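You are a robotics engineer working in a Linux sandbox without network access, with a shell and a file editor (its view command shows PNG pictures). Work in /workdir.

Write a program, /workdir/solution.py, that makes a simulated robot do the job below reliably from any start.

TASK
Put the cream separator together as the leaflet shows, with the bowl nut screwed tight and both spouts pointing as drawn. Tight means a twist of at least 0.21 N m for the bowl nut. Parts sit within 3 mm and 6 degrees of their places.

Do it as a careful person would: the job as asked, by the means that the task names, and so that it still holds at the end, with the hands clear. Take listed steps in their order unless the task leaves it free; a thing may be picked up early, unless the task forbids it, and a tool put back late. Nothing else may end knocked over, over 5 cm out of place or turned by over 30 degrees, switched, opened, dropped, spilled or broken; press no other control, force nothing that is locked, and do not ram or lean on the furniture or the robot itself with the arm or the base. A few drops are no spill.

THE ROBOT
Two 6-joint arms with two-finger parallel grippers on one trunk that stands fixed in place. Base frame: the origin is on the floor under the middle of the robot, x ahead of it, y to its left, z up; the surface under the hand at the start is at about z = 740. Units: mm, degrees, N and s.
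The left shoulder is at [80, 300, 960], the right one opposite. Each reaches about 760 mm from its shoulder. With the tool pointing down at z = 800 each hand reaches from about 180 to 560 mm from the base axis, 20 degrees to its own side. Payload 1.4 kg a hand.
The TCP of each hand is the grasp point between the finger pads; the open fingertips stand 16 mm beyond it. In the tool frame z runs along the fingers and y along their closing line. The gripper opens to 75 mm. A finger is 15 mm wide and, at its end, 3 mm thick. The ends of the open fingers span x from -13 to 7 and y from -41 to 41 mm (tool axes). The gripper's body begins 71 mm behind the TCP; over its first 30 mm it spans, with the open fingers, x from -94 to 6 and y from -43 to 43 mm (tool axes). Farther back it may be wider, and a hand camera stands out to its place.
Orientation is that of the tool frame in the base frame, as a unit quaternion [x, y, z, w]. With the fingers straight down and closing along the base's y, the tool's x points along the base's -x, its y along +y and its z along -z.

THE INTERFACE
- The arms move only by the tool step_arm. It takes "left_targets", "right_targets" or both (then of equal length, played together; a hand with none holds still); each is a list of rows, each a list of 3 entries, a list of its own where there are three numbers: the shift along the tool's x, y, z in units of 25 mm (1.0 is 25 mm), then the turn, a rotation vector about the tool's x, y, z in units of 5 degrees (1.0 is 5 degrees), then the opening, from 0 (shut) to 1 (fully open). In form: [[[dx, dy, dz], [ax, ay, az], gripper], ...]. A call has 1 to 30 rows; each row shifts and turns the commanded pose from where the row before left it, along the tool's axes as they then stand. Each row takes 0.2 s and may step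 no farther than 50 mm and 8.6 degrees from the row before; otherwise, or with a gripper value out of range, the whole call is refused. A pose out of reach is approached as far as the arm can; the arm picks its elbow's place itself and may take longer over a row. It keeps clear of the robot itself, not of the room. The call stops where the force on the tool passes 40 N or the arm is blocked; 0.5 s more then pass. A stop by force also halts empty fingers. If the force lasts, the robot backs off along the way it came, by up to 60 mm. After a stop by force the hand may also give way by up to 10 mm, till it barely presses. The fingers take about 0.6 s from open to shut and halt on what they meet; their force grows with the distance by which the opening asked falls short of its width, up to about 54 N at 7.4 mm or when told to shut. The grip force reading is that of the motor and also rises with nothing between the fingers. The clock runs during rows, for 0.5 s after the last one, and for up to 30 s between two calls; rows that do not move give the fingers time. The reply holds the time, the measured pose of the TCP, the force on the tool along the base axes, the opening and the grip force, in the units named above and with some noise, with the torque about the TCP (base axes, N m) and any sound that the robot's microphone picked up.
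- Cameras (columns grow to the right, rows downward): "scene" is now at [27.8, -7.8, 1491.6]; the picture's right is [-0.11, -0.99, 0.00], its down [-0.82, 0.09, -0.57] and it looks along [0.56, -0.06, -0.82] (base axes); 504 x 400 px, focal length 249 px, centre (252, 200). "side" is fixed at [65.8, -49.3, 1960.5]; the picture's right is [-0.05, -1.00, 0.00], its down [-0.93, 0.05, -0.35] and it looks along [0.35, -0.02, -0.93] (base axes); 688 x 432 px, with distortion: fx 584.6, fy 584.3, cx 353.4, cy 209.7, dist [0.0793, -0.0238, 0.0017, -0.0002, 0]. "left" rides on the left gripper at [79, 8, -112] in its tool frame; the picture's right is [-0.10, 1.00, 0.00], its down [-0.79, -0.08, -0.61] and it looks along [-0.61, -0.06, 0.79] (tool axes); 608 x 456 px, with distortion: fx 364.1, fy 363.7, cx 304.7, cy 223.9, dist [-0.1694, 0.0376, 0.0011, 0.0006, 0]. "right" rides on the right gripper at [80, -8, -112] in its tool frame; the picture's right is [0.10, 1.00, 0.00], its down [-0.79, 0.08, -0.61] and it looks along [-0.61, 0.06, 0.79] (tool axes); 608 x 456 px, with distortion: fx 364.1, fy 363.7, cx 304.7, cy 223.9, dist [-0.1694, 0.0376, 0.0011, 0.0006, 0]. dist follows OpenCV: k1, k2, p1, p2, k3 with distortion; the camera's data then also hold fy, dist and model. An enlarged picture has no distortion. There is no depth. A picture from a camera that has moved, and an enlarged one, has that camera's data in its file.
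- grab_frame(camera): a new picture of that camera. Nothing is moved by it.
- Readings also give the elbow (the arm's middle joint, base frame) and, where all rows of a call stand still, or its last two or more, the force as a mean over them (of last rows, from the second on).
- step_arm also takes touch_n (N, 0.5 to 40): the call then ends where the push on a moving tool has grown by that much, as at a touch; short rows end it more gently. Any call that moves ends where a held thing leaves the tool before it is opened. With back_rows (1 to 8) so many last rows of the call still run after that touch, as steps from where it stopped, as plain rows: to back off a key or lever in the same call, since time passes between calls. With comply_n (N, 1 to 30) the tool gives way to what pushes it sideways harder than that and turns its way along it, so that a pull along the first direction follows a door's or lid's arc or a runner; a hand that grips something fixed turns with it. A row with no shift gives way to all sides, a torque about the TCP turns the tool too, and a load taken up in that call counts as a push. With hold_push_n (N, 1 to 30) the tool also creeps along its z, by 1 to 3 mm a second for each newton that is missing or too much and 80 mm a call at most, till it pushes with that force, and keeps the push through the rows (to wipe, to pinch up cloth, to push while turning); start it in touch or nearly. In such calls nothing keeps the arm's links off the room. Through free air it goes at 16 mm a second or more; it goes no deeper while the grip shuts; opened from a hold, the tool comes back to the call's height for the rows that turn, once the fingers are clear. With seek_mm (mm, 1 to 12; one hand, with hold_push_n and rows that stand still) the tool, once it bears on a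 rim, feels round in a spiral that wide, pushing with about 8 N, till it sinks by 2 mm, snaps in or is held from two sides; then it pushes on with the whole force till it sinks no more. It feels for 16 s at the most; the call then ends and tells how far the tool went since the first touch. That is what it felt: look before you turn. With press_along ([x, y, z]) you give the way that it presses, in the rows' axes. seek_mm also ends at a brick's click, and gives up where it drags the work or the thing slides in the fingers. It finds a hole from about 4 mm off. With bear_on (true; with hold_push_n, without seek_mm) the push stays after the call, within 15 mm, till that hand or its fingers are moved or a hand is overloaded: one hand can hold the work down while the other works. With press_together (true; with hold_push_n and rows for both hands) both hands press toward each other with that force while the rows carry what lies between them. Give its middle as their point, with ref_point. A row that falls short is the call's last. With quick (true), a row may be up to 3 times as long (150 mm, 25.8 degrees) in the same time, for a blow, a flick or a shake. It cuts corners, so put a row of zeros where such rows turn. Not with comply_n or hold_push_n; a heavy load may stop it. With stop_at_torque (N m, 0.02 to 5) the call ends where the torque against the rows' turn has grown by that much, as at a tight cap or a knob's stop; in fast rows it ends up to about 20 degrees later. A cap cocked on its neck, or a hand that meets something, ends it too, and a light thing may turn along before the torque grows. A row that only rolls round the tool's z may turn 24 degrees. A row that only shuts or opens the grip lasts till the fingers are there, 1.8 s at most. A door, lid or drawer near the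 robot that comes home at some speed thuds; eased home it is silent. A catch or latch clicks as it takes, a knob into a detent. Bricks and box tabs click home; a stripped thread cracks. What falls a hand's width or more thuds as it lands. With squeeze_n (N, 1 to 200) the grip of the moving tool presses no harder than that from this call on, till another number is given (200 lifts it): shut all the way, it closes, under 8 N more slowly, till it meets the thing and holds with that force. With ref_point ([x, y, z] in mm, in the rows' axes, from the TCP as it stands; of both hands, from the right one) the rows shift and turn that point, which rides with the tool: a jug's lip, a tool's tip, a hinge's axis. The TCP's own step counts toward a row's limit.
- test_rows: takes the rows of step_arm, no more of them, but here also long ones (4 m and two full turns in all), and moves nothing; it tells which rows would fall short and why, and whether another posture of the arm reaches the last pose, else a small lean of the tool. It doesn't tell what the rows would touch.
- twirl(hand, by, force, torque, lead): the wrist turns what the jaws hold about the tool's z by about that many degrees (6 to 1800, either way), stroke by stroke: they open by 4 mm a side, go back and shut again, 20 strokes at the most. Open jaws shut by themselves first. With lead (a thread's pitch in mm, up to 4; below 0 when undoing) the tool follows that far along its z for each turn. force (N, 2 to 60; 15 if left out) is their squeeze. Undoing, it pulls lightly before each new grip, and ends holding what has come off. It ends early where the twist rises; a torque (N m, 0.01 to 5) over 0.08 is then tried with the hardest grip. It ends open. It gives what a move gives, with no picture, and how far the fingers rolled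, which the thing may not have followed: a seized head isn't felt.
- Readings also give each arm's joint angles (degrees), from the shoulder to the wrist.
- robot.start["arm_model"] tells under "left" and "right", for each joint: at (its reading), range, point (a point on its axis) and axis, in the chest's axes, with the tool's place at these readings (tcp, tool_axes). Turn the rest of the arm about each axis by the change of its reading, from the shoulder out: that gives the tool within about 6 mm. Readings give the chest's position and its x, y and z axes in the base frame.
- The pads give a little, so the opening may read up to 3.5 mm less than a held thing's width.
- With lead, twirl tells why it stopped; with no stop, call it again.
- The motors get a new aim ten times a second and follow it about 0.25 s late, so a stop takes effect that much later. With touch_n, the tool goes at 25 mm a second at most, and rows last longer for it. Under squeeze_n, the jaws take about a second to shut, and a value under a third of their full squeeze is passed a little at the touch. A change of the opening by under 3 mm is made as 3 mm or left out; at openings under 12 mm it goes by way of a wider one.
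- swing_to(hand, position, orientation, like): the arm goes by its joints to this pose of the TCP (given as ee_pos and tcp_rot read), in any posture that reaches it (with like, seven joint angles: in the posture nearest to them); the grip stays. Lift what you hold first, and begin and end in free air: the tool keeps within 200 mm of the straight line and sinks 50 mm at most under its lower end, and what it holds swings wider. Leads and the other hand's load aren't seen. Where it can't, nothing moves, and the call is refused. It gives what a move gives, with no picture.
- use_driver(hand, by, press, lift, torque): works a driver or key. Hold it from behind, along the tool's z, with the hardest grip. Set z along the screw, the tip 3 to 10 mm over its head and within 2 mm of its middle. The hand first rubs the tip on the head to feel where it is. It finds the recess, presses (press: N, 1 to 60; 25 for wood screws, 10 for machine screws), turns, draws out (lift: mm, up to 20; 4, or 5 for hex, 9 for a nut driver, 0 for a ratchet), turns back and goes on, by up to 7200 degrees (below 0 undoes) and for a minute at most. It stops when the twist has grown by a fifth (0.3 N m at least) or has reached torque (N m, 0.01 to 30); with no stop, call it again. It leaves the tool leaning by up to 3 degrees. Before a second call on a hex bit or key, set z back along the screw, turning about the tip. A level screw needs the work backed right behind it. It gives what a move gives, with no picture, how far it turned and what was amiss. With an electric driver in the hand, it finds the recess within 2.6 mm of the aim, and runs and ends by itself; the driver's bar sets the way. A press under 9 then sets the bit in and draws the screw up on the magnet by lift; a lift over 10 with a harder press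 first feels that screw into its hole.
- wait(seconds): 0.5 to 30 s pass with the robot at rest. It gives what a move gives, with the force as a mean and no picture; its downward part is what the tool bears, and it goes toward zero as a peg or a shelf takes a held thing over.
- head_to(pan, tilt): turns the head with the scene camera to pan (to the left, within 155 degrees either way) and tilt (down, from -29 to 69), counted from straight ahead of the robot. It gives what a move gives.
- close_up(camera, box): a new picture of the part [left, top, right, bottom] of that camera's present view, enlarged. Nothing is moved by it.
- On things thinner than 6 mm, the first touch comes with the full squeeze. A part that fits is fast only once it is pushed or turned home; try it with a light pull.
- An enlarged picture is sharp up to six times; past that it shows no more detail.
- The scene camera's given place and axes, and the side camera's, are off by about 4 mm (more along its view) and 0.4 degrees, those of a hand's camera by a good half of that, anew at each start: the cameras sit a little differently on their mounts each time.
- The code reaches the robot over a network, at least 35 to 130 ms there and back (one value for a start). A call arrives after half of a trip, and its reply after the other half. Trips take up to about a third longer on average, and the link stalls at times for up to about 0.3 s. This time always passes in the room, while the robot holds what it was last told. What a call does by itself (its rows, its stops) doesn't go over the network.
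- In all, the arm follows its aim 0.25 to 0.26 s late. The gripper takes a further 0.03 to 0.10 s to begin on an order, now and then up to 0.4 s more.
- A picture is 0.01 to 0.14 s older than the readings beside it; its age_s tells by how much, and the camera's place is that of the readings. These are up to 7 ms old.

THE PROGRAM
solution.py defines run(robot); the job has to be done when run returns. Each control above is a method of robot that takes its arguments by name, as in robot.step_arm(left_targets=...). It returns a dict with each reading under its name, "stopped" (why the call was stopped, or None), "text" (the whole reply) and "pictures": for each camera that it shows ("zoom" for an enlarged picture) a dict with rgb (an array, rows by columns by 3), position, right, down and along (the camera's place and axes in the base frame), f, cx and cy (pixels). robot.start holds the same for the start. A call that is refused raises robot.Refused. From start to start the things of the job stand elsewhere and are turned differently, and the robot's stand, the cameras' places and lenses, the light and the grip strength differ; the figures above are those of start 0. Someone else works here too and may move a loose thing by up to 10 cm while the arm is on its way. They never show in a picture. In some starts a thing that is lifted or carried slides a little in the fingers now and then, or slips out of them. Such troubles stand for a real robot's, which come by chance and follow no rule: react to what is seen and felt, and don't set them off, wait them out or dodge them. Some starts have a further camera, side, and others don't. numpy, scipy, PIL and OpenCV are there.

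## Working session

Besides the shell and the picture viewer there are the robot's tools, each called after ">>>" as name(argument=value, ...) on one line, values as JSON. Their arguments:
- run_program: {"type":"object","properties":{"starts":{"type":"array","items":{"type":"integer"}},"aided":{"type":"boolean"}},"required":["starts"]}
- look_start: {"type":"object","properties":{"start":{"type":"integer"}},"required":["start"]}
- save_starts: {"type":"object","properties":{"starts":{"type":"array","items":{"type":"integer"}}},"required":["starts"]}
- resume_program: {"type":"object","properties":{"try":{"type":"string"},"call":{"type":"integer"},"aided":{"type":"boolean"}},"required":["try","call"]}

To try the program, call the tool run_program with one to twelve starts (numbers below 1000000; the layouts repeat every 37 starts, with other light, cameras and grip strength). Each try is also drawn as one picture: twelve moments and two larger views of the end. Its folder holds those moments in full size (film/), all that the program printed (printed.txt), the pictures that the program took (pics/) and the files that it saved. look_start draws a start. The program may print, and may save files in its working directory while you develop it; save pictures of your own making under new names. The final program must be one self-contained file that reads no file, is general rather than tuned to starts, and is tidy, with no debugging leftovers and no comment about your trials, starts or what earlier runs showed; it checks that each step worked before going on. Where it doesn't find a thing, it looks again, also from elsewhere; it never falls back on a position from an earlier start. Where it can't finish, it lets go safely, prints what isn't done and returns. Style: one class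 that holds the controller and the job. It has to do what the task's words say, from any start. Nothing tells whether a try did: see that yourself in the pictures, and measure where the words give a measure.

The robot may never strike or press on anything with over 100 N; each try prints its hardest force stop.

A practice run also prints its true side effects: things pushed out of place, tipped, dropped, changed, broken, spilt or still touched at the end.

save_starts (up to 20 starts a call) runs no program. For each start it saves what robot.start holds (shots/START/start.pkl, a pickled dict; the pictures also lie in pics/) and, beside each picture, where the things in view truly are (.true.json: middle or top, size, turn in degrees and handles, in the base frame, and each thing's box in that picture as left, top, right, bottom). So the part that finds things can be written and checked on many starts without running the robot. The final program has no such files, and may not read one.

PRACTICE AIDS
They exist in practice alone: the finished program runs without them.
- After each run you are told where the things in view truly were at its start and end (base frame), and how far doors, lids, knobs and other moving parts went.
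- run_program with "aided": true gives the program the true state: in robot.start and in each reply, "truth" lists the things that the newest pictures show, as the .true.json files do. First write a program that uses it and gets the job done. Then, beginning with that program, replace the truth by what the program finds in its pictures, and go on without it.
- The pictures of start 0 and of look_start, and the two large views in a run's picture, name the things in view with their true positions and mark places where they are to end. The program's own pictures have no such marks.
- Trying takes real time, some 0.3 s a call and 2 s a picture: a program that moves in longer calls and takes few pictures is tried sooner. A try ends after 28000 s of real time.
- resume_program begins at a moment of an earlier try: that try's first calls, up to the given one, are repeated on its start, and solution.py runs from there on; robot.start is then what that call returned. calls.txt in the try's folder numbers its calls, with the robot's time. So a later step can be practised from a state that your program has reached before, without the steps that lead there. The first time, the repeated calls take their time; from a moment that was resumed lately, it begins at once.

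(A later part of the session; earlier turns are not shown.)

```bash
cd /workdir; cat src/j_job.py
```

```text
    # -------------------------------------------------------------- measuring near by

    def on_axis(self, thing):
        foot = self.where(thing)[:3, 3] - spot(self.base)
        return norm(foot[:2]) < 15 and foot[2] > 95

    def near_view(self, hand, thing, margin):
        return self.close_view(hand, apply(self.where(thing), thing.form.middle), thing.form.bound + margin)

    def seek(self, views, thing, places, shifts, step):
        """Take a thing to have the pose, with one of the shifts, in which the views show it best. Returns the ranking."""
        finds = []
        for place in places:
            self.believe(thing, place)
            scores = sum(self.likeness(view, thing, shifts, step) for view in views) - 0.003 * norm(shifts, axis=1).clip(0, 30)
            finds.append((-scores.max(), len(finds), pose(shifts[scores.argmax()]) @ place))
        self.believe(thing, min(finds)[2])
        return [place for _, _, place in sorted(finds)]

    def shown(self, views, thing, landmarks=()):
        """Fit a thing to the views. Returns how well each of them then shows it."""
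        self.fit(views, [thing, *landmarks])
        return [self.likeness(view, thing)[0] for view in views]

    def confirm(self, views, thing, landmarks=(), floor=TABLE - 5):
        if max(self.shown(views, thing, landmarks)) < (0.2 if thing.hand else 0.32) or self.where(thing)[2, 3] < floor:
            self.forget(thing)
            raise Trouble("it is not where it was expected")

    def track(self, views, thing, places, shifts, step, landmarks=()):
        """Fit a thing as it is believed to lie, unless it shows clearly better in another pose."""
        score, steady = sum(self.shown(views, thing, landmarks)), dict(vars(thing))
        self.seek(views, thing, places, shifts, step)
        if sum(self.shown(views, thing, landmarks)) < 1.15 * score + 0.03:
            vars(thing).update(steady)
        self.confirm(views, thing, landmarks)

    def measure_loose(self, hand, thing):
        known = placed(thing)
        leans = lean(known) > 1
        locate(thing, known, (2 * leans, 2 * leans, 3 * (leans or thing.kind in POINTED), 1.5, 1.5, 0.5))
        self.track([self.near_view(hand, thing, 30)], thing, [known], grid(steps(24, 2), steps(24, 2), [0]), 2.5)
        if norm(spot(thing) - known[:3, 3]) > 9:
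            raise Trouble("it has been moved")

    def measure_held(self, thing, views, landmarks=()):
        """Find a part between the fingers, where it may have slid down and swung."""
        tool, known = self.tool(thing.hand), self.where(thing)
        pads, closing = apply(tool, thing.way.point), tool[:3, 1]
        level = unit(np.cross(closing, UP))
        shifts = grid(np.arange(-9, min(thing.form.height, 24) - 2, 1.5), steps(6, 1.5)) @ [np.cross(closing, level), level]
        turns = [swing * closing for swing in steps(35, 5)] + [turn * UP for turn in steps(9, 3) if turn and thing.way.wall]
        places = [pose(pads, turn) @ pose(-pads) @ known for turn in turns]
        self.track(views, thing, places, shifts, 1.5, landmarks)

    def look_at_stack(self, thing):
        """Pictures of the stack and a part from both hands, and the landmarks that correct each arm's pose in them."""
        low, high = TABLE + 90, max(self.where(part)[2, 3] + part.form.height for part in self.stack + [thing]) + 12
        landmarks = [part for part in self.stack if part.kind not in ("ring", "disc") or part is self.stack[-1]]
        views = [self.close_view(hand, np.r_[spot(self.base)[:2], (low + high) / 2], max(72, (high - low) / 2 + 10, 1.3 * thing.form.bound))
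                 for hand in HANDS]
        for view in views:
            self.register(view, [landmarks], [self.arms[view.camera].slack], 16 if self.parked(view.camera) else 8)
        self.fit(views, landmarks, reach=2)
        return views, landmarks

    def measure_fitted(self, thing):
        """Find a part along the stack's axis. Returns its offset from its seat."""
        seat, known, pointed = self.seat(thing.kind), placed(thing), thing.kind in POINTED
        lowest = -NUT_TRAVEL if thing.kind == "nut" else 0
        locate(thing, known, (2, 2, 4 * pointed, 1, 1, 3))
        views, landmarks = self.look_at_stack(thing)
        heights = np.arange(lowest + 4, TABLE + thing.way.stops[0] - seat[2], 10)
        places = [pose(seat + height * UP, (yaw(known) + turn) * UP) for height, turn in product(heights, steps(8 * pointed, 4))]
        self.seek(views, thing, places + [known], grid(steps(3, 1.5), steps(3, 1.5), range(-5, 5)), 1.5)
        self.confirm(views, thing, landmarks, seat[2] + lowest - (2 if thing.kind == "disc" else 4))
        return spot(thing) - seat

    def measure_heading(self, spout):
        """Find where a spout in the stack points. Returns the turn that it lacks."""
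        views, landmarks = self.look_at_stack(spout)
        self.seek(views, spout, [swung(placed(spout), spot(spout), turn) for turn in steps(30, 1.5)], np.zeros((1, 3)), 2)
        self.fit(views, landmarks)
        return self.amiss(spout)

    # -------------------------------------------------------------- handling

    def caught(self, thing):
        """Whether a part is so far down on the stack that it stays there if it is let go."""
        return self.on_axis(thing) and self.where(thing)[2, 3] < TABLE + thing.way.caught

    def started(self, thing):
        """Whether the nut is on its thread or the plug in its socket, where they are not to be pulled."""
        place = pose(-self.seat(thing.kind)) @ self.where(thing)
        return thing.kind in ("nut", "plug") and self.caught(thing) and lean(place) < 7 and norm(place[:2, 3]) < 3

    def close_in(self, hand, poses, point):
        """Bring a point of the open fingers from above a part to its grasp."""
        for goal, step, tolerance in zip(poses[1:], (10, 6), (1.3, 0.8)):
            self.line(hand, goal, step)
            error = self.settle(hand, goal, point, tolerance, 6)
            if norm(error[:2]) > 4 or abs(error[2]) > 6:
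                raise Trouble("the hand is held back")

    def reach(self, hand, tool, opening):
        """Bring an empty hand to a pose, with the other one out of its way."""
        self.park(OTHER[hand])
        self.arms[hand].opening = opening
        self.travel(hand, self.solve(hand, tool))

    def grip(self, thing, plan):
        hand, way = plan.hand, thing.way
        self.reach(hand, approach(way, placed(thing) @ plan.tool, plan.cramped)[0], way.opening)
        if self.on_axis(thing):
            self.measure_fitted(thing)
        else:
            self.measure_loose(hand, thing)
        self.tried.append(plan)
        self.close_in(hand, approach(way, placed(thing) @ plan.tool, plan.cramped), way.point)
        if not max(0.4, way.width - 5) < self.work_fingers(hand, 0, way.force) < way.width + 4:
            raise Trouble("the fingers missed it")
        hold = inv(self.tool(hand)) @ placed(thing)
        hold[1, 3] -= apply(hold, way.height * UP)[1] + plan.side * way.wall
        locate(thing, hold, (2.5, 4, 2.5, 2, 1, 2) if way.wall else (1.5, 4, 1.5, 2, 1, 2), way.point).hand = hand
        if not self.started(thing):
            self.line(hand, raised(self.tool(hand), 28), 5)
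            self.measure_held(thing, [self.near_view(hand, thing, 16)])

    def bring(self, thing, place):
        """Move a held part straight to a pose and let it come to rest there."""
        way = straight(self.where(thing), place, 5)
        if len(way) > 2:
            self.carry(thing, way)
        self.settle(thing.hand, place @ inv(placed(thing)), apply(placed(thing), 5 * UP), 0.8, 6)

    def align(self, thing, plan, height):
        """Bring a held part to a height over its seat, looking again until it is there."""
        if abs(self.where(thing)[2, 3] - TABLE - height) > 18 or self.where(thing)[2, 3] < TABLE + height - 3:
            self.line(thing.hand, raised(self.tool(thing.hand), TABLE + height - self.where(thing)[2, 3]), 6)
        for _ in range(3):
            self.measure_held(thing, *self.look_at_stack(thing))
            self.revise(thing, plan)
            seen, place = self.where(thing), self.goal(thing, plan, height)
            self.bring(thing, place)
            if lean(seen) < 4 and norm((place - seen)[:2, 3]) < 8:
                return

    def lower(self, thing, place):
        """Lower a held part in short steps until it is home, turning or shifting it gently where it hangs."""
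        arm, leeway = self.arms[thing.hand], 3 if thing.way.drop else 0.8
        unloaded, level, push, hangs = arm.command - arm.angles - arm.play, np.inf, 0, 0
        for count in range(40):
            start, wiggle = self.where(thing), 0
            gap = (start - place)[2, 3]
            if gap < level - 1.5:
                level, push, hangs = gap, 0, 0
            if gap < leeway or hangs > (8 if thing.kind == "bottom" else 2):
                break
            step = min(gap + 1.5, np.clip(2 * count - 3, 3, 9))
            if push > 5.5:
                step, hangs = 0.7, hangs + 1
                if thing.kind == "bottom" and gap > 4.5:
                    place = swung(place, place[:3, 3], -8)
                else:
                    wiggle = min(hangs, 3) * (1.3 if thing.form.radius > 50 else 0.8)
            goal, push = raised(blend(start, raised(place, gap), 0.6), -step), push + step
            self.carry(thing, [start, *(pose(wiggle * side) @ goal for side in WIGGLE if wiggle), goal])
        self.send(thing.hand, [arm.angles + unloaded + 0.5 * arm.play])
        return gap < leeway + 0.4

    def press_home(self, thing, force):
        """Push a held part straight down, commanding each soft joint as far ahead as its share of the load takes."""
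        hand, arm = thing.hand, self.arms[thing.hand]
        self.work_fingers(hand, 0)
        frames = self.true_chain(hand, arm.angles, self.posture(hand).load)
        slope, travel = jacobian(frames, apply(frames[-1], spot(thing))), self.seat(thing.kind)[2] - self.where(thing)[2, 3]
        home = arm.command + np.linalg.solve(slope, (0, 0, 0, 0, 0, travel))
        ahead = -force * np.degrees(slope[5]) / 1000 / STIFFNESS
        for share in (0.3, 0.55, 0.8, 1, 0.5, 0):
            self.send(hand, np.linspace(arm.command, home + share * ahead, 6)[1:])

    def withdraw(self, hand, way):
        for goal in approach(way, self.tool(hand))[1::-1]:
            if self.solve(hand, goal) is not None:
                self.line(hand, goal, 9)

    def let_go(self, thing):
        """Open the fingers and draw the hand back to where it sees the part."""
        hand = thing.hand
        locate(thing, self.where(thing)).hand = None
        self.work_fingers(hand, thing.way.opening)
        self.withdraw(hand, thing.way)

    def set_aside(self, thing, plan):
        """Put a held part down on a free spot. Unless it is left standing there, it has to be found anew."""
        hand, hold = thing.hand, inv(placed(thing))
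        self.travel(hand, self.solve(hand, raised(plan.place @ hold, 40 + sunk(thing.way, plan.place @ hold))))
        self.measure_held(thing, [self.near_view(hand, thing, 16)])
        fall = sunk(thing.way, plan.place @ inv(placed(thing)))
        self.bring(thing, raised(plan.place, fall + 18))
        self.lower(thing, raised(plan.place, fall))
        self.let_go(thing)
        locate(thing, plan.place)
        if lean(plan.place) > 1 or fall > 8:
            self.forget(thing)

    def put_on(self, thing, plan):
        """Take a held part to its seat and leave it there."""
        hand, stops = thing.hand, thing.way.stops
        if not self.on_axis(thing):
            self.travel(hand, self.solve(hand, self.goal(thing, plan, stops[0] + 10) @ inv(placed(thing))))
        if len(stops) > 1 and self.where(thing)[2, 3] > TABLE + stops[0] - 8:
            self.align(thing, plan, stops[0])
        for _ in range(3):
            if self.started(thing):
                break
            self.align(thing, plan, stops[-1])
            if self.lower(thing, self.goal(thing, plan)):
                break
        if not self.caught(thing):
            raise Trouble("it does not go on")
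        if thing.kind == "nut":
            self.sweep(hand, self.sweep_range(hand, plan.tilt)[-2], PITCH / 360)
        if thing.kind == "plug":
            self.press_home(thing, min(20 + 4 * len(self.tried), 32))
            self.centre(thing)
        elif thing.way.play and self.where(thing)[2, 3] < self.seat(thing.kind)[2] + 2:
            self.bring(thing, pose(np.r_[spot(self.base)[:2], self.where(thing)[2, 3]], yaw(plan.place) * UP))
        self.let_go(thing)

    def centre(self, plug):
        """The cups' plays add up, so draw first the chamber and then the tank onto the base's axis, by the plug."""
        for count in range(5):
            self.look_at_stack(plug)
            off = {thing.kind: (spot(thing) - spot(self.base)) * (1, 1, 0) for thing in self.stack}
            drag = count < 3 and norm(off["chamber"]) > 1.3
            shift = -off["tank"] - drag * HANDLING["tank"].play * unit(off["chamber"])
            if norm(shift) < 1.1 and not drag:
                return
            self.settle(plug.hand, pose(shift) @ self.tool(plug.hand), plug.way.point, 0.6, 4)

    def tuck_in(self, ring):
        """Stroke a ring that rides on the rim of the bowl's bottom inward, with the shut fingers."""
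        seat = self.seat("ring")
        offset = (spot(ring) - seat) * (1, 1, 0)
        outward = unit(offset - 20 * placed(ring)[:3, 2] * (1, 1, 0))

        def poses(heading):
            track = ((31 + norm(offset), 75), (31 + norm(offset), 16), (31 + norm(offset), 4), (27, 4))
            return [slanted(seat + radius * outward + height * UP, heading, 25) @ pose((-5, 0, -16)) for radius, height in track]

        hand, heading = self.handiest(0, range(-180, 180, 10), poses)
        high, above, touch, inside = poses(heading)
        self.reach(hand, high, 0)
        self.look_at_stack(ring)
        self.close_in(hand, (high, above), (5, 0, 16))
        for goal in (touch, inside, above, high):
            self.line(hand, goal, 3)

    def accept(self, thing):
        """Count a part as fitted if it is seen in its place; the nut is first screwed down."""
        offset, play = self.measure_fitted(thing), thing.way.play
        rim = offset[2] + min(thing.form.radius, 52) * np.radians(lean(placed(thing)))
        if thing.kind == "nut" and self.started(thing):
            self.screw_down(thing)
        elif norm(offset[:2]) < 2.5 + 1.5 * play and rim < 2.6 and abs(self.amiss(thing)) < 3:
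            locate(thing, pose(self.seat(thing.kind), yaw(placed(thing)) * UP), (0, 0, 3 * (thing.kind in POINTED), play, play, 0))
        else:
            return False
        self.stack.append(thing)
        return True

    # -------------------------------------------------------------- the nut

    def nut_grasp(self, heading, tilt, depth=0.0):
        return grasp(HANDLING["nut"], pose(self.seat("nut") - depth * UP), heading, tilt)

    def sweep_range(self, hand, tilt):
        """The headings, first to last, through which a hand can turn the nut without a break."""
        middle, runs = bearing(spot(self.base) - SHOULDER[hand]), [[]]
        for heading in middle - steps(100, 5):
            feasible = self.effort(hand, [self.nut_grasp(heading, tilt, depth) for depth in (13, -5)])[0] < np.inf
            runs = runs[:-1] + [runs[-1] + [heading]] if feasible else runs + [[]]
        return max(runs, key=len)

    def sweep(self, hand, end, sink=0.0):
        """Swing the hand about the stack's axis to a heading, sinking by so much for each degree."""
        start = self.tool(hand)
        angle = wrap(end - self.arms[hand].angles[0]) - wrap(bearing(start[:, 1]) - 90 - self.arms[hand].angles[0])
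        turns = np.linspace(0, angle, int(abs(angle) / 7) + 2)
        self.trace(hand, [raised(swung(start, spot(self.base), turn), -sink * abs(turn)) for turn in turns])
        return self.reply[hand + "_ft_torque"][2]

    def screw_down(self, nut):
        """Run the nut down its thread stroke by stroke, and tighten it."""
        way = nut.way
        hand, tilt = max(product(HANDS, range(15, 46, 5)), key=lambda pair: len(self.sweep_range(*pair)) - pair[1] / 6)
        headings, twist = self.sweep_range(hand, tilt)[1:-1], 0
        entry = min(headings, key=lambda heading: self.effort(hand, approach(way, self.nut_grasp(heading, tilt))[1:])[0])
        poses = approach(way, grasp(way, pose(spot(nut)), entry, tilt))
        self.park(OTHER[hand])
        self.arms[hand].opening = way.opening
        self.travel(hand, lifted(hand, self.solve(hand, poses[1]), poses[1][2, 3] + 35, 3))
        self.look_at_stack(nut)
        self.close_in(hand, poses, way.point)
        for _ in range(40):
            self.sweep(hand, headings[0])
            depth = -self.measure_fitted(nut)[2]
            self.settle(hand, self.nut_grasp(headings[0], tilt, depth), way.point, 1.1, 5)
            if depth < NUT_TRAVEL - 1.6 and twist < 0.16:
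                self.work_fingers(hand, 0, way.force)
                twist, tight = self.sweep(hand, headings[-1], PITCH / 360), False
            else:
                twist, tight = 0, self.tighten(hand, headings)
            self.work_fingers(hand, way.opening)
            if tight:
                self.sweep(hand, entry)
                self.withdraw(hand, way)
                if depth < NUT_TRAVEL - 3:
                    raise Trouble("it binds above its seat")
                locate(nut, pose(self.seat("nut") - NUT_TRAVEL * UP))
                return
        raise Trouble("it does not come tight")

    def tighten(self, hand, headings):
        """Turn the nut in small steps with the firmest grip. Returns whether it came to resist enough."""
        arm = self.arms[hand]
        self.work_fingers(hand, 0)
        unloaded, twists = arm.command - arm.angles, [0]
        for heading in headings[1:]:
            twists.append(self.sweep(hand, heading, PITCH / 360))
            if min(twists[-2:]) >= TIGHT:
                break
        self.send(hand, [arm.angles + unloaded])
        return min(twists[-2:]) >= TIGHT

    # -------------------------------------------------------------- the spouts

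    def aim(self, spout):
        """Turn a spout in the stack to its heading, by the end of its channel."""
        point = np.array([0, 0, 10])

        def poses(tilt):
            tool = placed(spout) @ slanted((112, 0, spout.form.lines[-1, 1, 2] - 6), 180, tilt)
            return [tool @ pose(-point - back * UP) for back in (70, 25, 0)]

        hand, tilt = self.handiest(40, range(45, 81, 5), poses)
        self.reach(hand, poses(tilt)[0], 40)
        turn = self.measure_heading(spout)
        self.close_in(hand, poses(tilt), point)
        self.work_fingers(hand, 0, 15)
        goal = swung(self.tool(hand), spot(spout), turn)
        self.line(hand, goal, 3)
        self.settle(hand, goal, point, 1.2)
        self.work_fingers(hand, 50)
        self.line(hand, goal @ pose(-70 * UP))
        self.park(hand)

    def check_spouts(self):
        """The parts above may have turned a spout along; turning the lower one takes the upper one with it."""
        for spout in (thing for thing in self.stack[1:] if thing.kind in POINTED):
            for _ in range(4):
                if abs(self.measure_heading(spout)) < 3.5:
                    break
                self.aim(spout)
            else:
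                raise Trouble(f"the {spout.kind} spout does not point as drawn")

    # -------------------------------------------------------------- lost parts

    def tumble(self, views, kind, ground, ray, shifts):
        """The part of a kind that the views show best, however it lies, as (likeness, thing); a ray leads from the ground to it."""
        form, finds = SHAPES[kind], []
        step = max(3, form.bound / 10)
        places = [pose(ground + ray * depth(form, turn, form.middle) / ray[2], turn) @ pose(-form.middle) for turn in attitudes(kind)]
        for place in self.seek(views, body(kind, np.eye(4)), places, shifts, step)[:8]:
            thing = body(kind, place, (12, 12, 12, 8, 8, 8 if len(views) > 1 else 3))
            self.fit(views, [thing], reach=1.5 * step)
            score = np.mean(self.shown(views, thing))
            finds.append((score * (spot(thing)[2] - depth(form, placed(thing)) > TABLE - 5), thing))
        return max(finds, key=lambda find: find[0])

    def suspects(self, view, kind):
        """Parts of a kind in any pose, where a view shows their colour and something new, as (likeness, thing)."""
        xs, ys, bound = range(-260, 340, 3), range(-640, 640, 3), SHAPES[kind].bound
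        table, camera = apply(placed(self.base), grid(xs, ys, [0])), self.camera_frame(view)[0]

        def on_table(source, *function):
            pixels = project(source.lens, apply(inv(self.camera_frame(source)[0]), table))
            return sample(self.filtered(source, *function), pixels.reshape(len(xs), len(ys), 2))

        if view.camera == "scene":
            change = on_table(view, tones) - on_table(self.first_view, tones)
            new = norm(change - np.median(change, axis=(0, 1)), axis=2) > 0.12
        else:
            new = self.visible(view, camera, apply(inv(camera), table)).reshape(len(xs), len(ys))
        weight = cv2.GaussianBlur(new * on_table(view, colour_field, SHAPES[kind].colour, view.wood, True), (0, 0), bound / 5).ravel()
        weight *= np.min([norm(table - SHOULDER[hand], axis=1) for hand in HANDS], axis=0) < 800
        found = []
        while len(found) < 6 and weight.max() > 0.02:
            centre = table[weight.argmax()]
            weight[norm(table - centre, axis=1) < 1.3 * bound] = 0
            ray = unit(camera[:3, 3] - centre)
            points = centre + np.outer(range(1, 330, 3), ray)
            ground = points[self.visible(view, camera, apply(inv(camera), points)).argmax()]
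            found.append(self.tumble([view], kind, ground, ray, grid(*[steps(0.7 * bound, max(2.5, bound / 12))] * 2, [0])))
        return found

    def inspect(self, sighting, guess):
        """Look from two more sides at what may be a lost part, and keep it if it is one."""
        kind, middle = guess.kind, apply(placed(guess), guess.form.middle)
        ray = unit(self.camera_frame(sighting)[0][:3, 3] - middle)
        hand, views = min(HANDS, key=lambda hand: norm(middle - SHOULDER[hand])), [sighting]
        self.inspected.append(middle)
        self.park(OTHER[hand])
        for angles in self.lookouts(hand, [middle], 2):
            self.travel(hand, angles)
            views.append(self.near_view(hand, guess, 45))
        drop = min(middle[2] - TABLE, depth(guess.form, placed(guess), guess.form.middle) + 25)
        score, thing = self.tumble(views, kind, middle - ray * drop / ray[2], ray, np.outer(range(-3, 60, 3), ray))
        if score > 0.33 and len(views) > 1 and all(norm(spot(other) - spot(thing)) > 12 for other in self.things if other.kind == kind):
            if lean(placed(thing)) < 4:
                locate(thing, pose(spot(thing), yaw(placed(thing)) * UP))
            if lean(placed(thing)) > 135 and kind in RIMS:
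                width = 2 * thing.form.radius
                thing.way = Record(**dict(vars(thing.way), height=RIMS[kind], width=width, opening=min(width + 14, SPAN)))
            self.things.append(thing)

    def promise(self, guess):
        """How well a view shows a supposed part, less for each time that its place has been inspected before."""
        score, thing = guess
        return score * 0.75 ** sum(norm(apply(placed(thing), thing.form.middle) - middle) < 25 for middle in self.inspected)

    def outlooks(self, kind):
        """Views of the table, first from the head, then from the hands."""
        yield self.table_view()
        for hand in HANDS[::-1]:
            for angles in self.lookouts(hand, self.cells(kind), 8):
                self.park(OTHER[hand])
                self.travel(hand, angles)
                yield self.wide_view(hand)

    def search(self, kind):
        """Look for a part on the stack's axis, and then all over the table."""
        for hand in HANDS:
            self.park(hand)
        if self.tried and self.tried[-1].fitting:
            self.things.append(body(kind, self.tried[-1].place))
            with suppress(Trouble):
                self.measure_fitted(self.things[-1])
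                return
        for view in self.outlooks(kind):
            guesses = self.sightings(view, kind, self.cells(kind)) + self.suspects(view, kind)
            for _ in range(3):
                guess = max(guesses, key=self.promise, default=None)
                if guess and self.promise(guess) > 0.2:
                    guesses = without(guesses, guess)
                    self.inspect(view, guess[1])
                if kind not in self.missing():
                    return

    # -------------------------------------------------------------- the job

    def next_part(self, kind):
        """The part of a kind to go on with: the one in a hand, else the one on the stack, else the farthest."""
        if kind in self.missing():
            self.search(kind)
        found = [thing for thing in without(self.things, *self.stack) if thing.kind == kind]
        if not found:
            raise Trouble("it is not to be found")
        return max(found, key=lambda thing: (bool(thing.hand), self.on_axis(thing), spot(thing)[0]))

    def recover(self, kind):
        """After a trouble, bring the hands into free air."""
        for hand, arm in self.arms.items():
            thing = self.held(hand)
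            if thing and self.caught(thing):
                self.let_go(thing)
            elif not self.parked(hand):
                if not thing:
                    self.work_fingers(hand, HANDLING[kind].opening)
                self.follow(hand, paced(hand, [arm.angles, lifted(hand, arm.angles, forward(hand, arm.angles)[2, 3] + 20, 3)]))

    def install(self, kind):
        """Fit the next part of a kind, trying anew after each trouble."""
        self.tried, self.inspected, trouble = [], [], None
        for _ in range(16):
            try:
                if trouble:
                    trouble = None
                    self.recover(kind)
                thing = self.next_part(kind)
                if not thing.hand:
                    if self.on_axis(thing) and self.accept(thing):
                        return
                    if kind == "ring" and self.caught(thing):
                        self.tuck_in(thing)
                        continue
                    self.grip(thing, self.plan(thing))
                plan = self.tried[-1]
                self.revise(thing, plan)
                (self.put_on if plan.fitting else self.set_aside)(thing, plan)
            except (Trouble, self.robot.Refused) as error:
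                trouble = error
        raise Trouble(f"{kind}: {trouble or 'it does not sit in its place'}")

    def clear_hands(self):
        """Set down what a hand still holds, and park both."""
        for hand in HANDS:
            thing = self.held(hand)
            if thing and self.caught(thing):
                self.let_go(thing)
            elif thing:
                plan = Record(place=pose(self.free_spots(thing)[0], yaw(self.where(thing)) * UP), fitting=False)
                self.revise(thing, plan)
                self.set_aside(thing, plan)
            self.park(hand)

    def assemble(self):
        try:
            self.survey()
            for kind in PARTS:
                self.install(kind)
            self.clear_hands()
            self.check_spouts()
            print("The separator is put together.")
        except (Trouble, self.robot.Refused) as trouble:
            print(f"Stopped: {trouble}. Not done:", ", ".join(PARTS[len(self.stack[1:]):] + ("the last check of the spouts",)))
            with suppress(Trouble, self.robot.Refused):
                self.clear_hands()


def run(robot):
    Assembler(robot).assemble()
```

```bash
cd /workdir; cat src/[a-z]_*.py > solution.py; python -m pyflakes solution.py; cat src/a_geo.py src/d_parts.py
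```

```text
"""Put the cream separator together.

Both arms are calibrated from pictures of the parts. Each part is then measured,
gripped, measured again in the hand, lowered to its seat and checked there.
Units are mm, degrees, N and s; poses are 4 x 4 matrices in the base frame.
"""
from contextlib import suppress
from itertools import product
from types import SimpleNamespace as Record

import cv2
import numpy as np
from numpy.linalg import inv, norm
from scipy.spatial import ConvexHull
from scipy.spatial.transform import Rotation

# ------------------------------------------------------------------ geometry

UP = np.array([0.0, 0.0, 1.0])


def rot(vector):
    return cv2.Rodrigues(np.radians(np.asarray(vector, float)))[0]


def rotvec(matrix):
    return Rotation.from_matrix(matrix[:3, :3]).as_rotvec(degrees=True)


def pose(position=(0, 0, 0), turn=(0, 0, 0)):
    matrix = np.eye(4)
    matrix[:3, :3] = turn if np.ndim(turn) == 2 else rot(turn)
    matrix[:3, 3] = position
    return matrix


def nudge(change):
    """The pose of a six-vector: a turn, then a shift."""
    return pose(change[3:], change[:3])


def apply(matrix, points):
    return np.asarray(points) @ matrix[:3, :3].T + matrix[:3, 3]


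def raised(matrix, height):
    return pose(height * UP) @ matrix


def swung(matrix, centre, angle):
    """A pose turned about the vertical through a centre."""
    return pose(centre, angle * UP) @ pose(-np.asarray(centre)) @ matrix


def blend(start, end, share):
    turn = rot(share * rotvec(end @ inv(start))) @ start[:3, :3]
    return pose(start[:3, 3] + share * (end - start)[:3, 3], turn)


def straight(start, end, step):
    """Poses at most a step apart from one pose to another."""
    count = int(max(norm((end - start)[:3, 3]) / step, norm(rotvec(end @ inv(start))) / 5)) + 1
    return [blend(start, end, share) for share in np.linspace(0, 1, count + 1)]


def unit(vectors):
    return vectors / np.maximum(norm(vectors, axis=-1, keepdims=True), 1e-9)


def bearing(vector):
    return np.degrees(np.arctan2(vector[1], vector[0]))


def lean(matrix):
    return np.degrees(np.arccos(np.clip(matrix[2, 2], -1, 1)))


def unturned(matrix):
    """The pose with the same origin and z axis, but no turn about that axis."""
    return pose(matrix[:3, 3], unit(np.array([1e-8 - matrix[1, 2], matrix[0, 2], 0])) * lean(matrix))


def yaw(matrix):
    return bearing(unturned(matrix)[:3, :3].T @ matrix[:3, 0])


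def wrap(angle):
    return (angle + 180) % 360 - 180


def local_twists(matrix):
    """World twists (columns) of small turns and shifts along a pose's own axes."""
    axes = matrix[:3, :3].T
    spin = np.radians(axes)
    return np.block([[spin, np.cross(matrix[:3, 3], spin)], [np.zeros((3, 3)), axes]]).T


# ------------------------------------------------------------------ the arms

HANDS = ("left", "right")
OTHER = {"left": "right", "right": "left"}
SHOULDER = {"left": np.array([60.0, 300, 960]), "right": np.array([60.0, -300, 960])}
JOINT_SIGN = {"left": np.array([-1, 1, 1, 1, 1, 1]), "right": np.array([1, 1, 1, 1, -1, -1])}
JOINT_ZERO = np.array([0, 0, 90, 90, 90, 0])
JOINT_LOW = np.array([-140, -80, -84, -170, -80, -112])
JOINT_HIGH = np.array([140, 112, 80, -5, 80, 112])
STICTION = np.array([0.08, 0.55, 0.25, 0.15, 0.2, 0.15])
FLEX = np.array([0, 0.042, 0.035, 0.2, 0.45, 0.3])
STIFFNESS = np.radians([80, 80, 80, 10, 10, 10])
BACKLASH = np.array([-0.13, -0.03, 0, -0.015, -0.03, -0.03])
LINKS = [(0, 0, 0), (20, 0, 0), (0, 0, 264), (245, 0, 60), (0, 0, -74), (0, 0, 0)]
AXES = np.eye(3)[[2, 1, 1, 1, 0, 2]]
MASSES = np.array([0, 1.4, 1.0, 0.45, 0.4, 0.8])
MASS_CENTRES = np.array([(0, 0, 0), (0, 0, 130), (120, 0, 55), (0, 0, -50), (0, 0, -10), (-10, 0, -80)])
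FLANGE_TO_TOOL = pose((-44, 0, -166.3), (0, 180, 0))
MOUNT = {"left": pose((79.15, 7.35, -111.49), (-28.43, -31.35, 91.72)),
         "right": pose((79.5, -7.71, -112.14), (-30.57, -27.7, 81.08))}
# A parked hand is out of the head's view of the table, and its camera faces the base.
PARK = {"left": np.array([36.0, 5, -13, -10, -56, -81]), "right": np.array([-36.0, 5, -13, -10, 56, 81])}
SPAN = 75.0


def chain(hand, angles):
    """The frames of the six joints and of the tool."""
    frames = [pose(SHOULDER[hand])]
    for link, axis, angle in zip(LINKS, AXES, angles):
        frames.append(frames[-1] @ pose(link, axis * angle))
    return np.array(frames[1:] + [frames[-1] @ FLANGE_TO_TOOL])


def forward(hand, angles):
    return chain(hand, angles)[-1]


def inverse(hand, tool):
    """The elbow-up joint angles for a tool pose, or None beyond reach."""
    flange = tool @ inv(FLANGE_TO_TOOL)
    wrist = flange[:3, 3] - SHOULDER[hand]
    swing = bearing(wrist)
    turn = rot(-swing * UP) @ flange[:3, :3]
    pitch = np.arctan2(turn[0, 2], turn[2, 2])
    out, rise = norm(wrist[:2]) - 20 + 74 * np.sin(pitch), wrist[2] + 74 * np.cos(pitch)
    upper, fore, reach = 264, np.hypot(245, 60), np.hypot(out, rise)
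    if not 30 < reach < upper + fore - 0.2:
        return None
    lift = np.arctan2(out, rise) - np.arccos((upper**2 + reach**2 - fore**2) / (2 * upper * reach))
    elbow = np.arcsin((upper**2 + fore**2 - reach**2) / (2 * upper * fore)) + np.arctan2(60, 245)
    side, roll = -np.arcsin(np.clip(turn[1, 2], -1, 1)), np.arctan2(turn[1, 0], turn[1, 1])
    return np.r_[swing, np.degrees([lift, elbow, pitch - lift - elbow, side, roll])]


def joint_twists(frames):
    """World twists (columns) of one degree at each joint."""
    spin = np.radians(np.einsum("jab,jb->ja", frames[:6, :3, :3], AXES))
    return np.c_[spin, np.cross(frames[:6, :3, 3], spin)].T


def jacobian(frames, point):
    """Turn (degrees) and shift of a point on the tool for one degree at each joint."""
    twists = joint_twists(frames)
    return np.r_[np.degrees(twists[:3]), twists[3:] + np.cross(twists[:3].T, point).T]


def gravity(frames):
    """The torque of the arm's weight about each joint (N m)."""
    centres = np.einsum("jab,jb->ja", frames[:6, :3, :3], MASS_CENTRES) + frames[:6, :3, 3]
    twists = np.degrees(joint_twists(frames))
    rise = twists[5, :, None] + np.outer(twists[0], centres[:, 1]) - np.outer(twists[1], centres[:, 0])
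    return -9.81e-3 * np.triu(rise) @ MASSES


def read_joints(reply, hand):
    """Joint angles, refined by the finer reading of the tool's pose."""
    angles = (np.delete(reply[hand + "_joint angles"], 2) - JOINT_ZERO) * JOINT_SIGN[hand]
    tool = pose(reply[hand + "_ee_pos"], Rotation.from_quat(reply[hand + "_tcp_rot"]).as_matrix())
    frames = chain(hand, angles)
    error = np.r_[rotvec(tool @ inv(frames[-1])), (tool - frames[-1])[:3, 3]]
    slope = jacobian(frames, tool[:3, 3])
    weighted = slope.T / np.repeat([0.06, 0.08], 3) ** 2
    return angles + np.linalg.solve(weighted @ slope + np.eye(6) / 0.035**2, weighted @ error)


def room(angles):
    """How far the joints are from the ends of their working range."""
    return min((angles - JOINT_LOW).min(), (JOINT_HIGH - angles).min())


def spare_reach(angles):
    """How much farther the wrist could go from the shoulder."""
    return 516 * (1 - np.cos(np.radians(angles[2] + 76.2) / 2))


def lifted(hand, angles, height, stiffness):
    """A like posture with the tool at least so high, drawn in or, the less the stiffer, tipped up as needed."""
    tool, outward = forward(hand, angles), rot(angles[0] * UP)
    for pull, tip in sorted(product(range(0, 250, 30), range(0, 50, 8)), key=lambda pair: pair[0] + stiffness * pair[1]):
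        position = tool[:3, 3] + max(0, height - tool[2, 3]) * UP - pull * outward[:, 0]
        higher = inverse(hand, pose(position, rot(-tip * outward[:, 1]) @ tool[:3, :3]))
        if higher is not None and room(higher) > min(room(angles), 0) - 0.1:
            return higher
    return angles


def paced(hand, corners):
    """Postures one row apart along a polygon in joint space, starting and ending gently."""
    dense = np.vstack([np.linspace(a, b, 5, endpoint=False) for a, b in zip(corners, corners[1:])] + corners[-1:])
    tools = [forward(hand, angles) for angles in dense]
    time = np.cumsum([0] + [max(norm((b - a)[:3, 3]) / 34, norm(rotvec(inv(a) @ b)) / 7.5) for a, b in zip(tools, tools[1:])])
    count = int(time[-1]) + 3
    way = np.cumsum([0] + [min(3, i + 1, count - i) for i in range(count)] + [0])
    return np.array([np.interp(way / way[-1] * time[-1], time, joint) for joint in dense.T]).T


def hand_balls(hand, opening):
    """Balls (x, y, z, radius) that fill the fingers, the gripper's body and its camera."""
    balls = [(81, MOUNT[hand][1, 3], -115, 18), (50, 0, -122, 13), (22, 0, -122, 13), (-44, 0, -125, 45), (-44, 0, -166, 45)]
    balls += product((-76, -44, -12), (-27, 0, 27), [-86], [22])
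    for z in (14.5, 11, 7, 2, -4, -11, -19, -28, -39, -52, -64):
        half = np.interp(z, (-53, -13, 15), (12, 3.8, 1.5))
        back = np.interp(z, (-53, -18, 15), (-94, -38, -4.5))
        for x in np.linspace(back + half, 6.5 - half, int((6.5 - back) / (2.2 * half))):
            balls += [(x, side * (opening / 2 + half), z, half) for side in (1, -1)]
    return np.array(balls)


def slanted(position, heading, tilt):
    """The tool pointing down, with its tip swung out by a tilt toward a heading."""
    return pose(position, rot(heading * UP) @ rot((0, 180 - tilt, 0)))


# ------------------------------------------------------------------ handling


def handling(kind, height, point, width, opening, force, seat, caught, stops,
             wall=0.0, drop=0.0, tilts=(15, 70), twist=0, play=0.0, heading=None):
    """How a part is taken and fitted.

    It is gripped at a height over its foot, with a point of the tool, across its axis or on
    a wall at that radius. Its foot pauses at the stops, stays on the stack once it is caught,
    and is let go a drop above its seat; these heights count from the table. Fitting may take
    a twist and leaves some play. A heading counts from the base's.
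    """
    return Record(**locals())


HANDLING = {way.kind: way for way in (
    handling("bottom", 34, (1, 0, 8), 14, 42, 200, 106, 115, [126], twist=65),
    handling("ring", 2, (2, 0, 12), 4, 15, 10, 110.5, 126, [192, 131], wall=29.6, drop=11, tilts=(10, 45)),
    handling("cone", 20, (0, 0, 8), 21, 45, 25, 122.8, 140, [188]),
    handling("disc", 1, (2, 0, 10), 52, 66, 18, 124, 157, [188, 160], drop=3, tilts=(5, 45)),
    handling("neck", 17.5, (2, 0, 10), 27, 45, 18, 144.6, 157, [188, 160], tilts=(5, 55)),
    handling("hood", 53.5, (2, 0, 9), 35, 55, 30, 114.8, 128, [190, 138]),
    handling("nut", 7.5, (3, 0, 11), 32, 48, 14, 185, 186.2, [194, 192], tilts=(5, 45), twist=70),
    handling("milk", 53.5, (0, 0, 10), 4, 17, 200, 105, 110, [192, 119], wall=54.3, play=0.7, heading=90),
    handling("cream", 27, (0, 0, 8), 4, 18, 200, 157, 162, [192, 171], wall=54.3, play=0.9, heading=-90),
    handling("chamber", 33, (-1, 0, 7), 4, 20, 200, 184, 189, [198], wall=54.3, play=1.1),
    handling("float", 20.5, (2, 0, 10), 14, 34, 20, 193.8, 200, [232, 210], tilts=(5, 55), play=1.5),
    handling("tank", 71, (-3, 0, 3), 4, 22, 200, 220, 225, [260, 234], wall=86.5, play=1.5),
    handling("plug", 81, (1, 0, 8), 18, 38, 25, 229.6, 244.5, [260, 255], drop=10.5, play=1.5),
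)}
# Where a part that lies upside down is gripped across its whole width.
RIMS = {"cone": 1, "neck": 1, "hood": 12, "float": 5}
PITCH = 2.0
NUT_TRAVEL = 11.3
TIGHT = 0.38
# Shifting a part in a figure of eight, unlike in a circle, leaves the one below it unturned.
WIGGLE = [rot(angle * UP)[:, 0] for angle in (60, 0, -60, 120, 180, 240)]


def sunk(way, tool):
    """How far the fingertips, the fingers' roots or the camera would reach into the table."""
    corners = np.r_[box((-4.5, 6.5), (-way.width / 2, way.width / 2), [15]), box([-97], (-43, 43), [-50]), [(99, 0, -99)]]
    return max(0, TABLE - apply(tool, corners)[:, 2].min())


def grasp(way, place, heading, tilt, side=0):
    """The tool's pose for gripping a part; heading and tilt count as if the part stood upright."""
    return unturned(place) @ slanted(way.height * UP, heading, tilt) @ pose((0, side * way.wall, 0) - np.array(way.point))


def approach(way, tool, steep=False):
    """The tool's poses for a look at a part, just above it, and in its grasp as far as the table allows."""
    tool = raised(tool, sunk(way, tool))
    above = raised(tool, min(SHAPES[way.kind].height - way.height + 17, 36))
    return raised(above, 25) if steep else above @ pose((0, 0, -45)), above, tool


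def delivery(way, tool, foot, fitting):
    """The tool's poses for bringing a part to a foot, working it there and drawing back."""
    twisted = [swung(tool, foot, -way.twist)] if fitting and way.twist else []
    return [raised(tool, TABLE + way.stops[0] + 10 - foot[2] if fitting else 40), *twisted, *approach(way, tool)]
python3.13: No module named pyflakes
```

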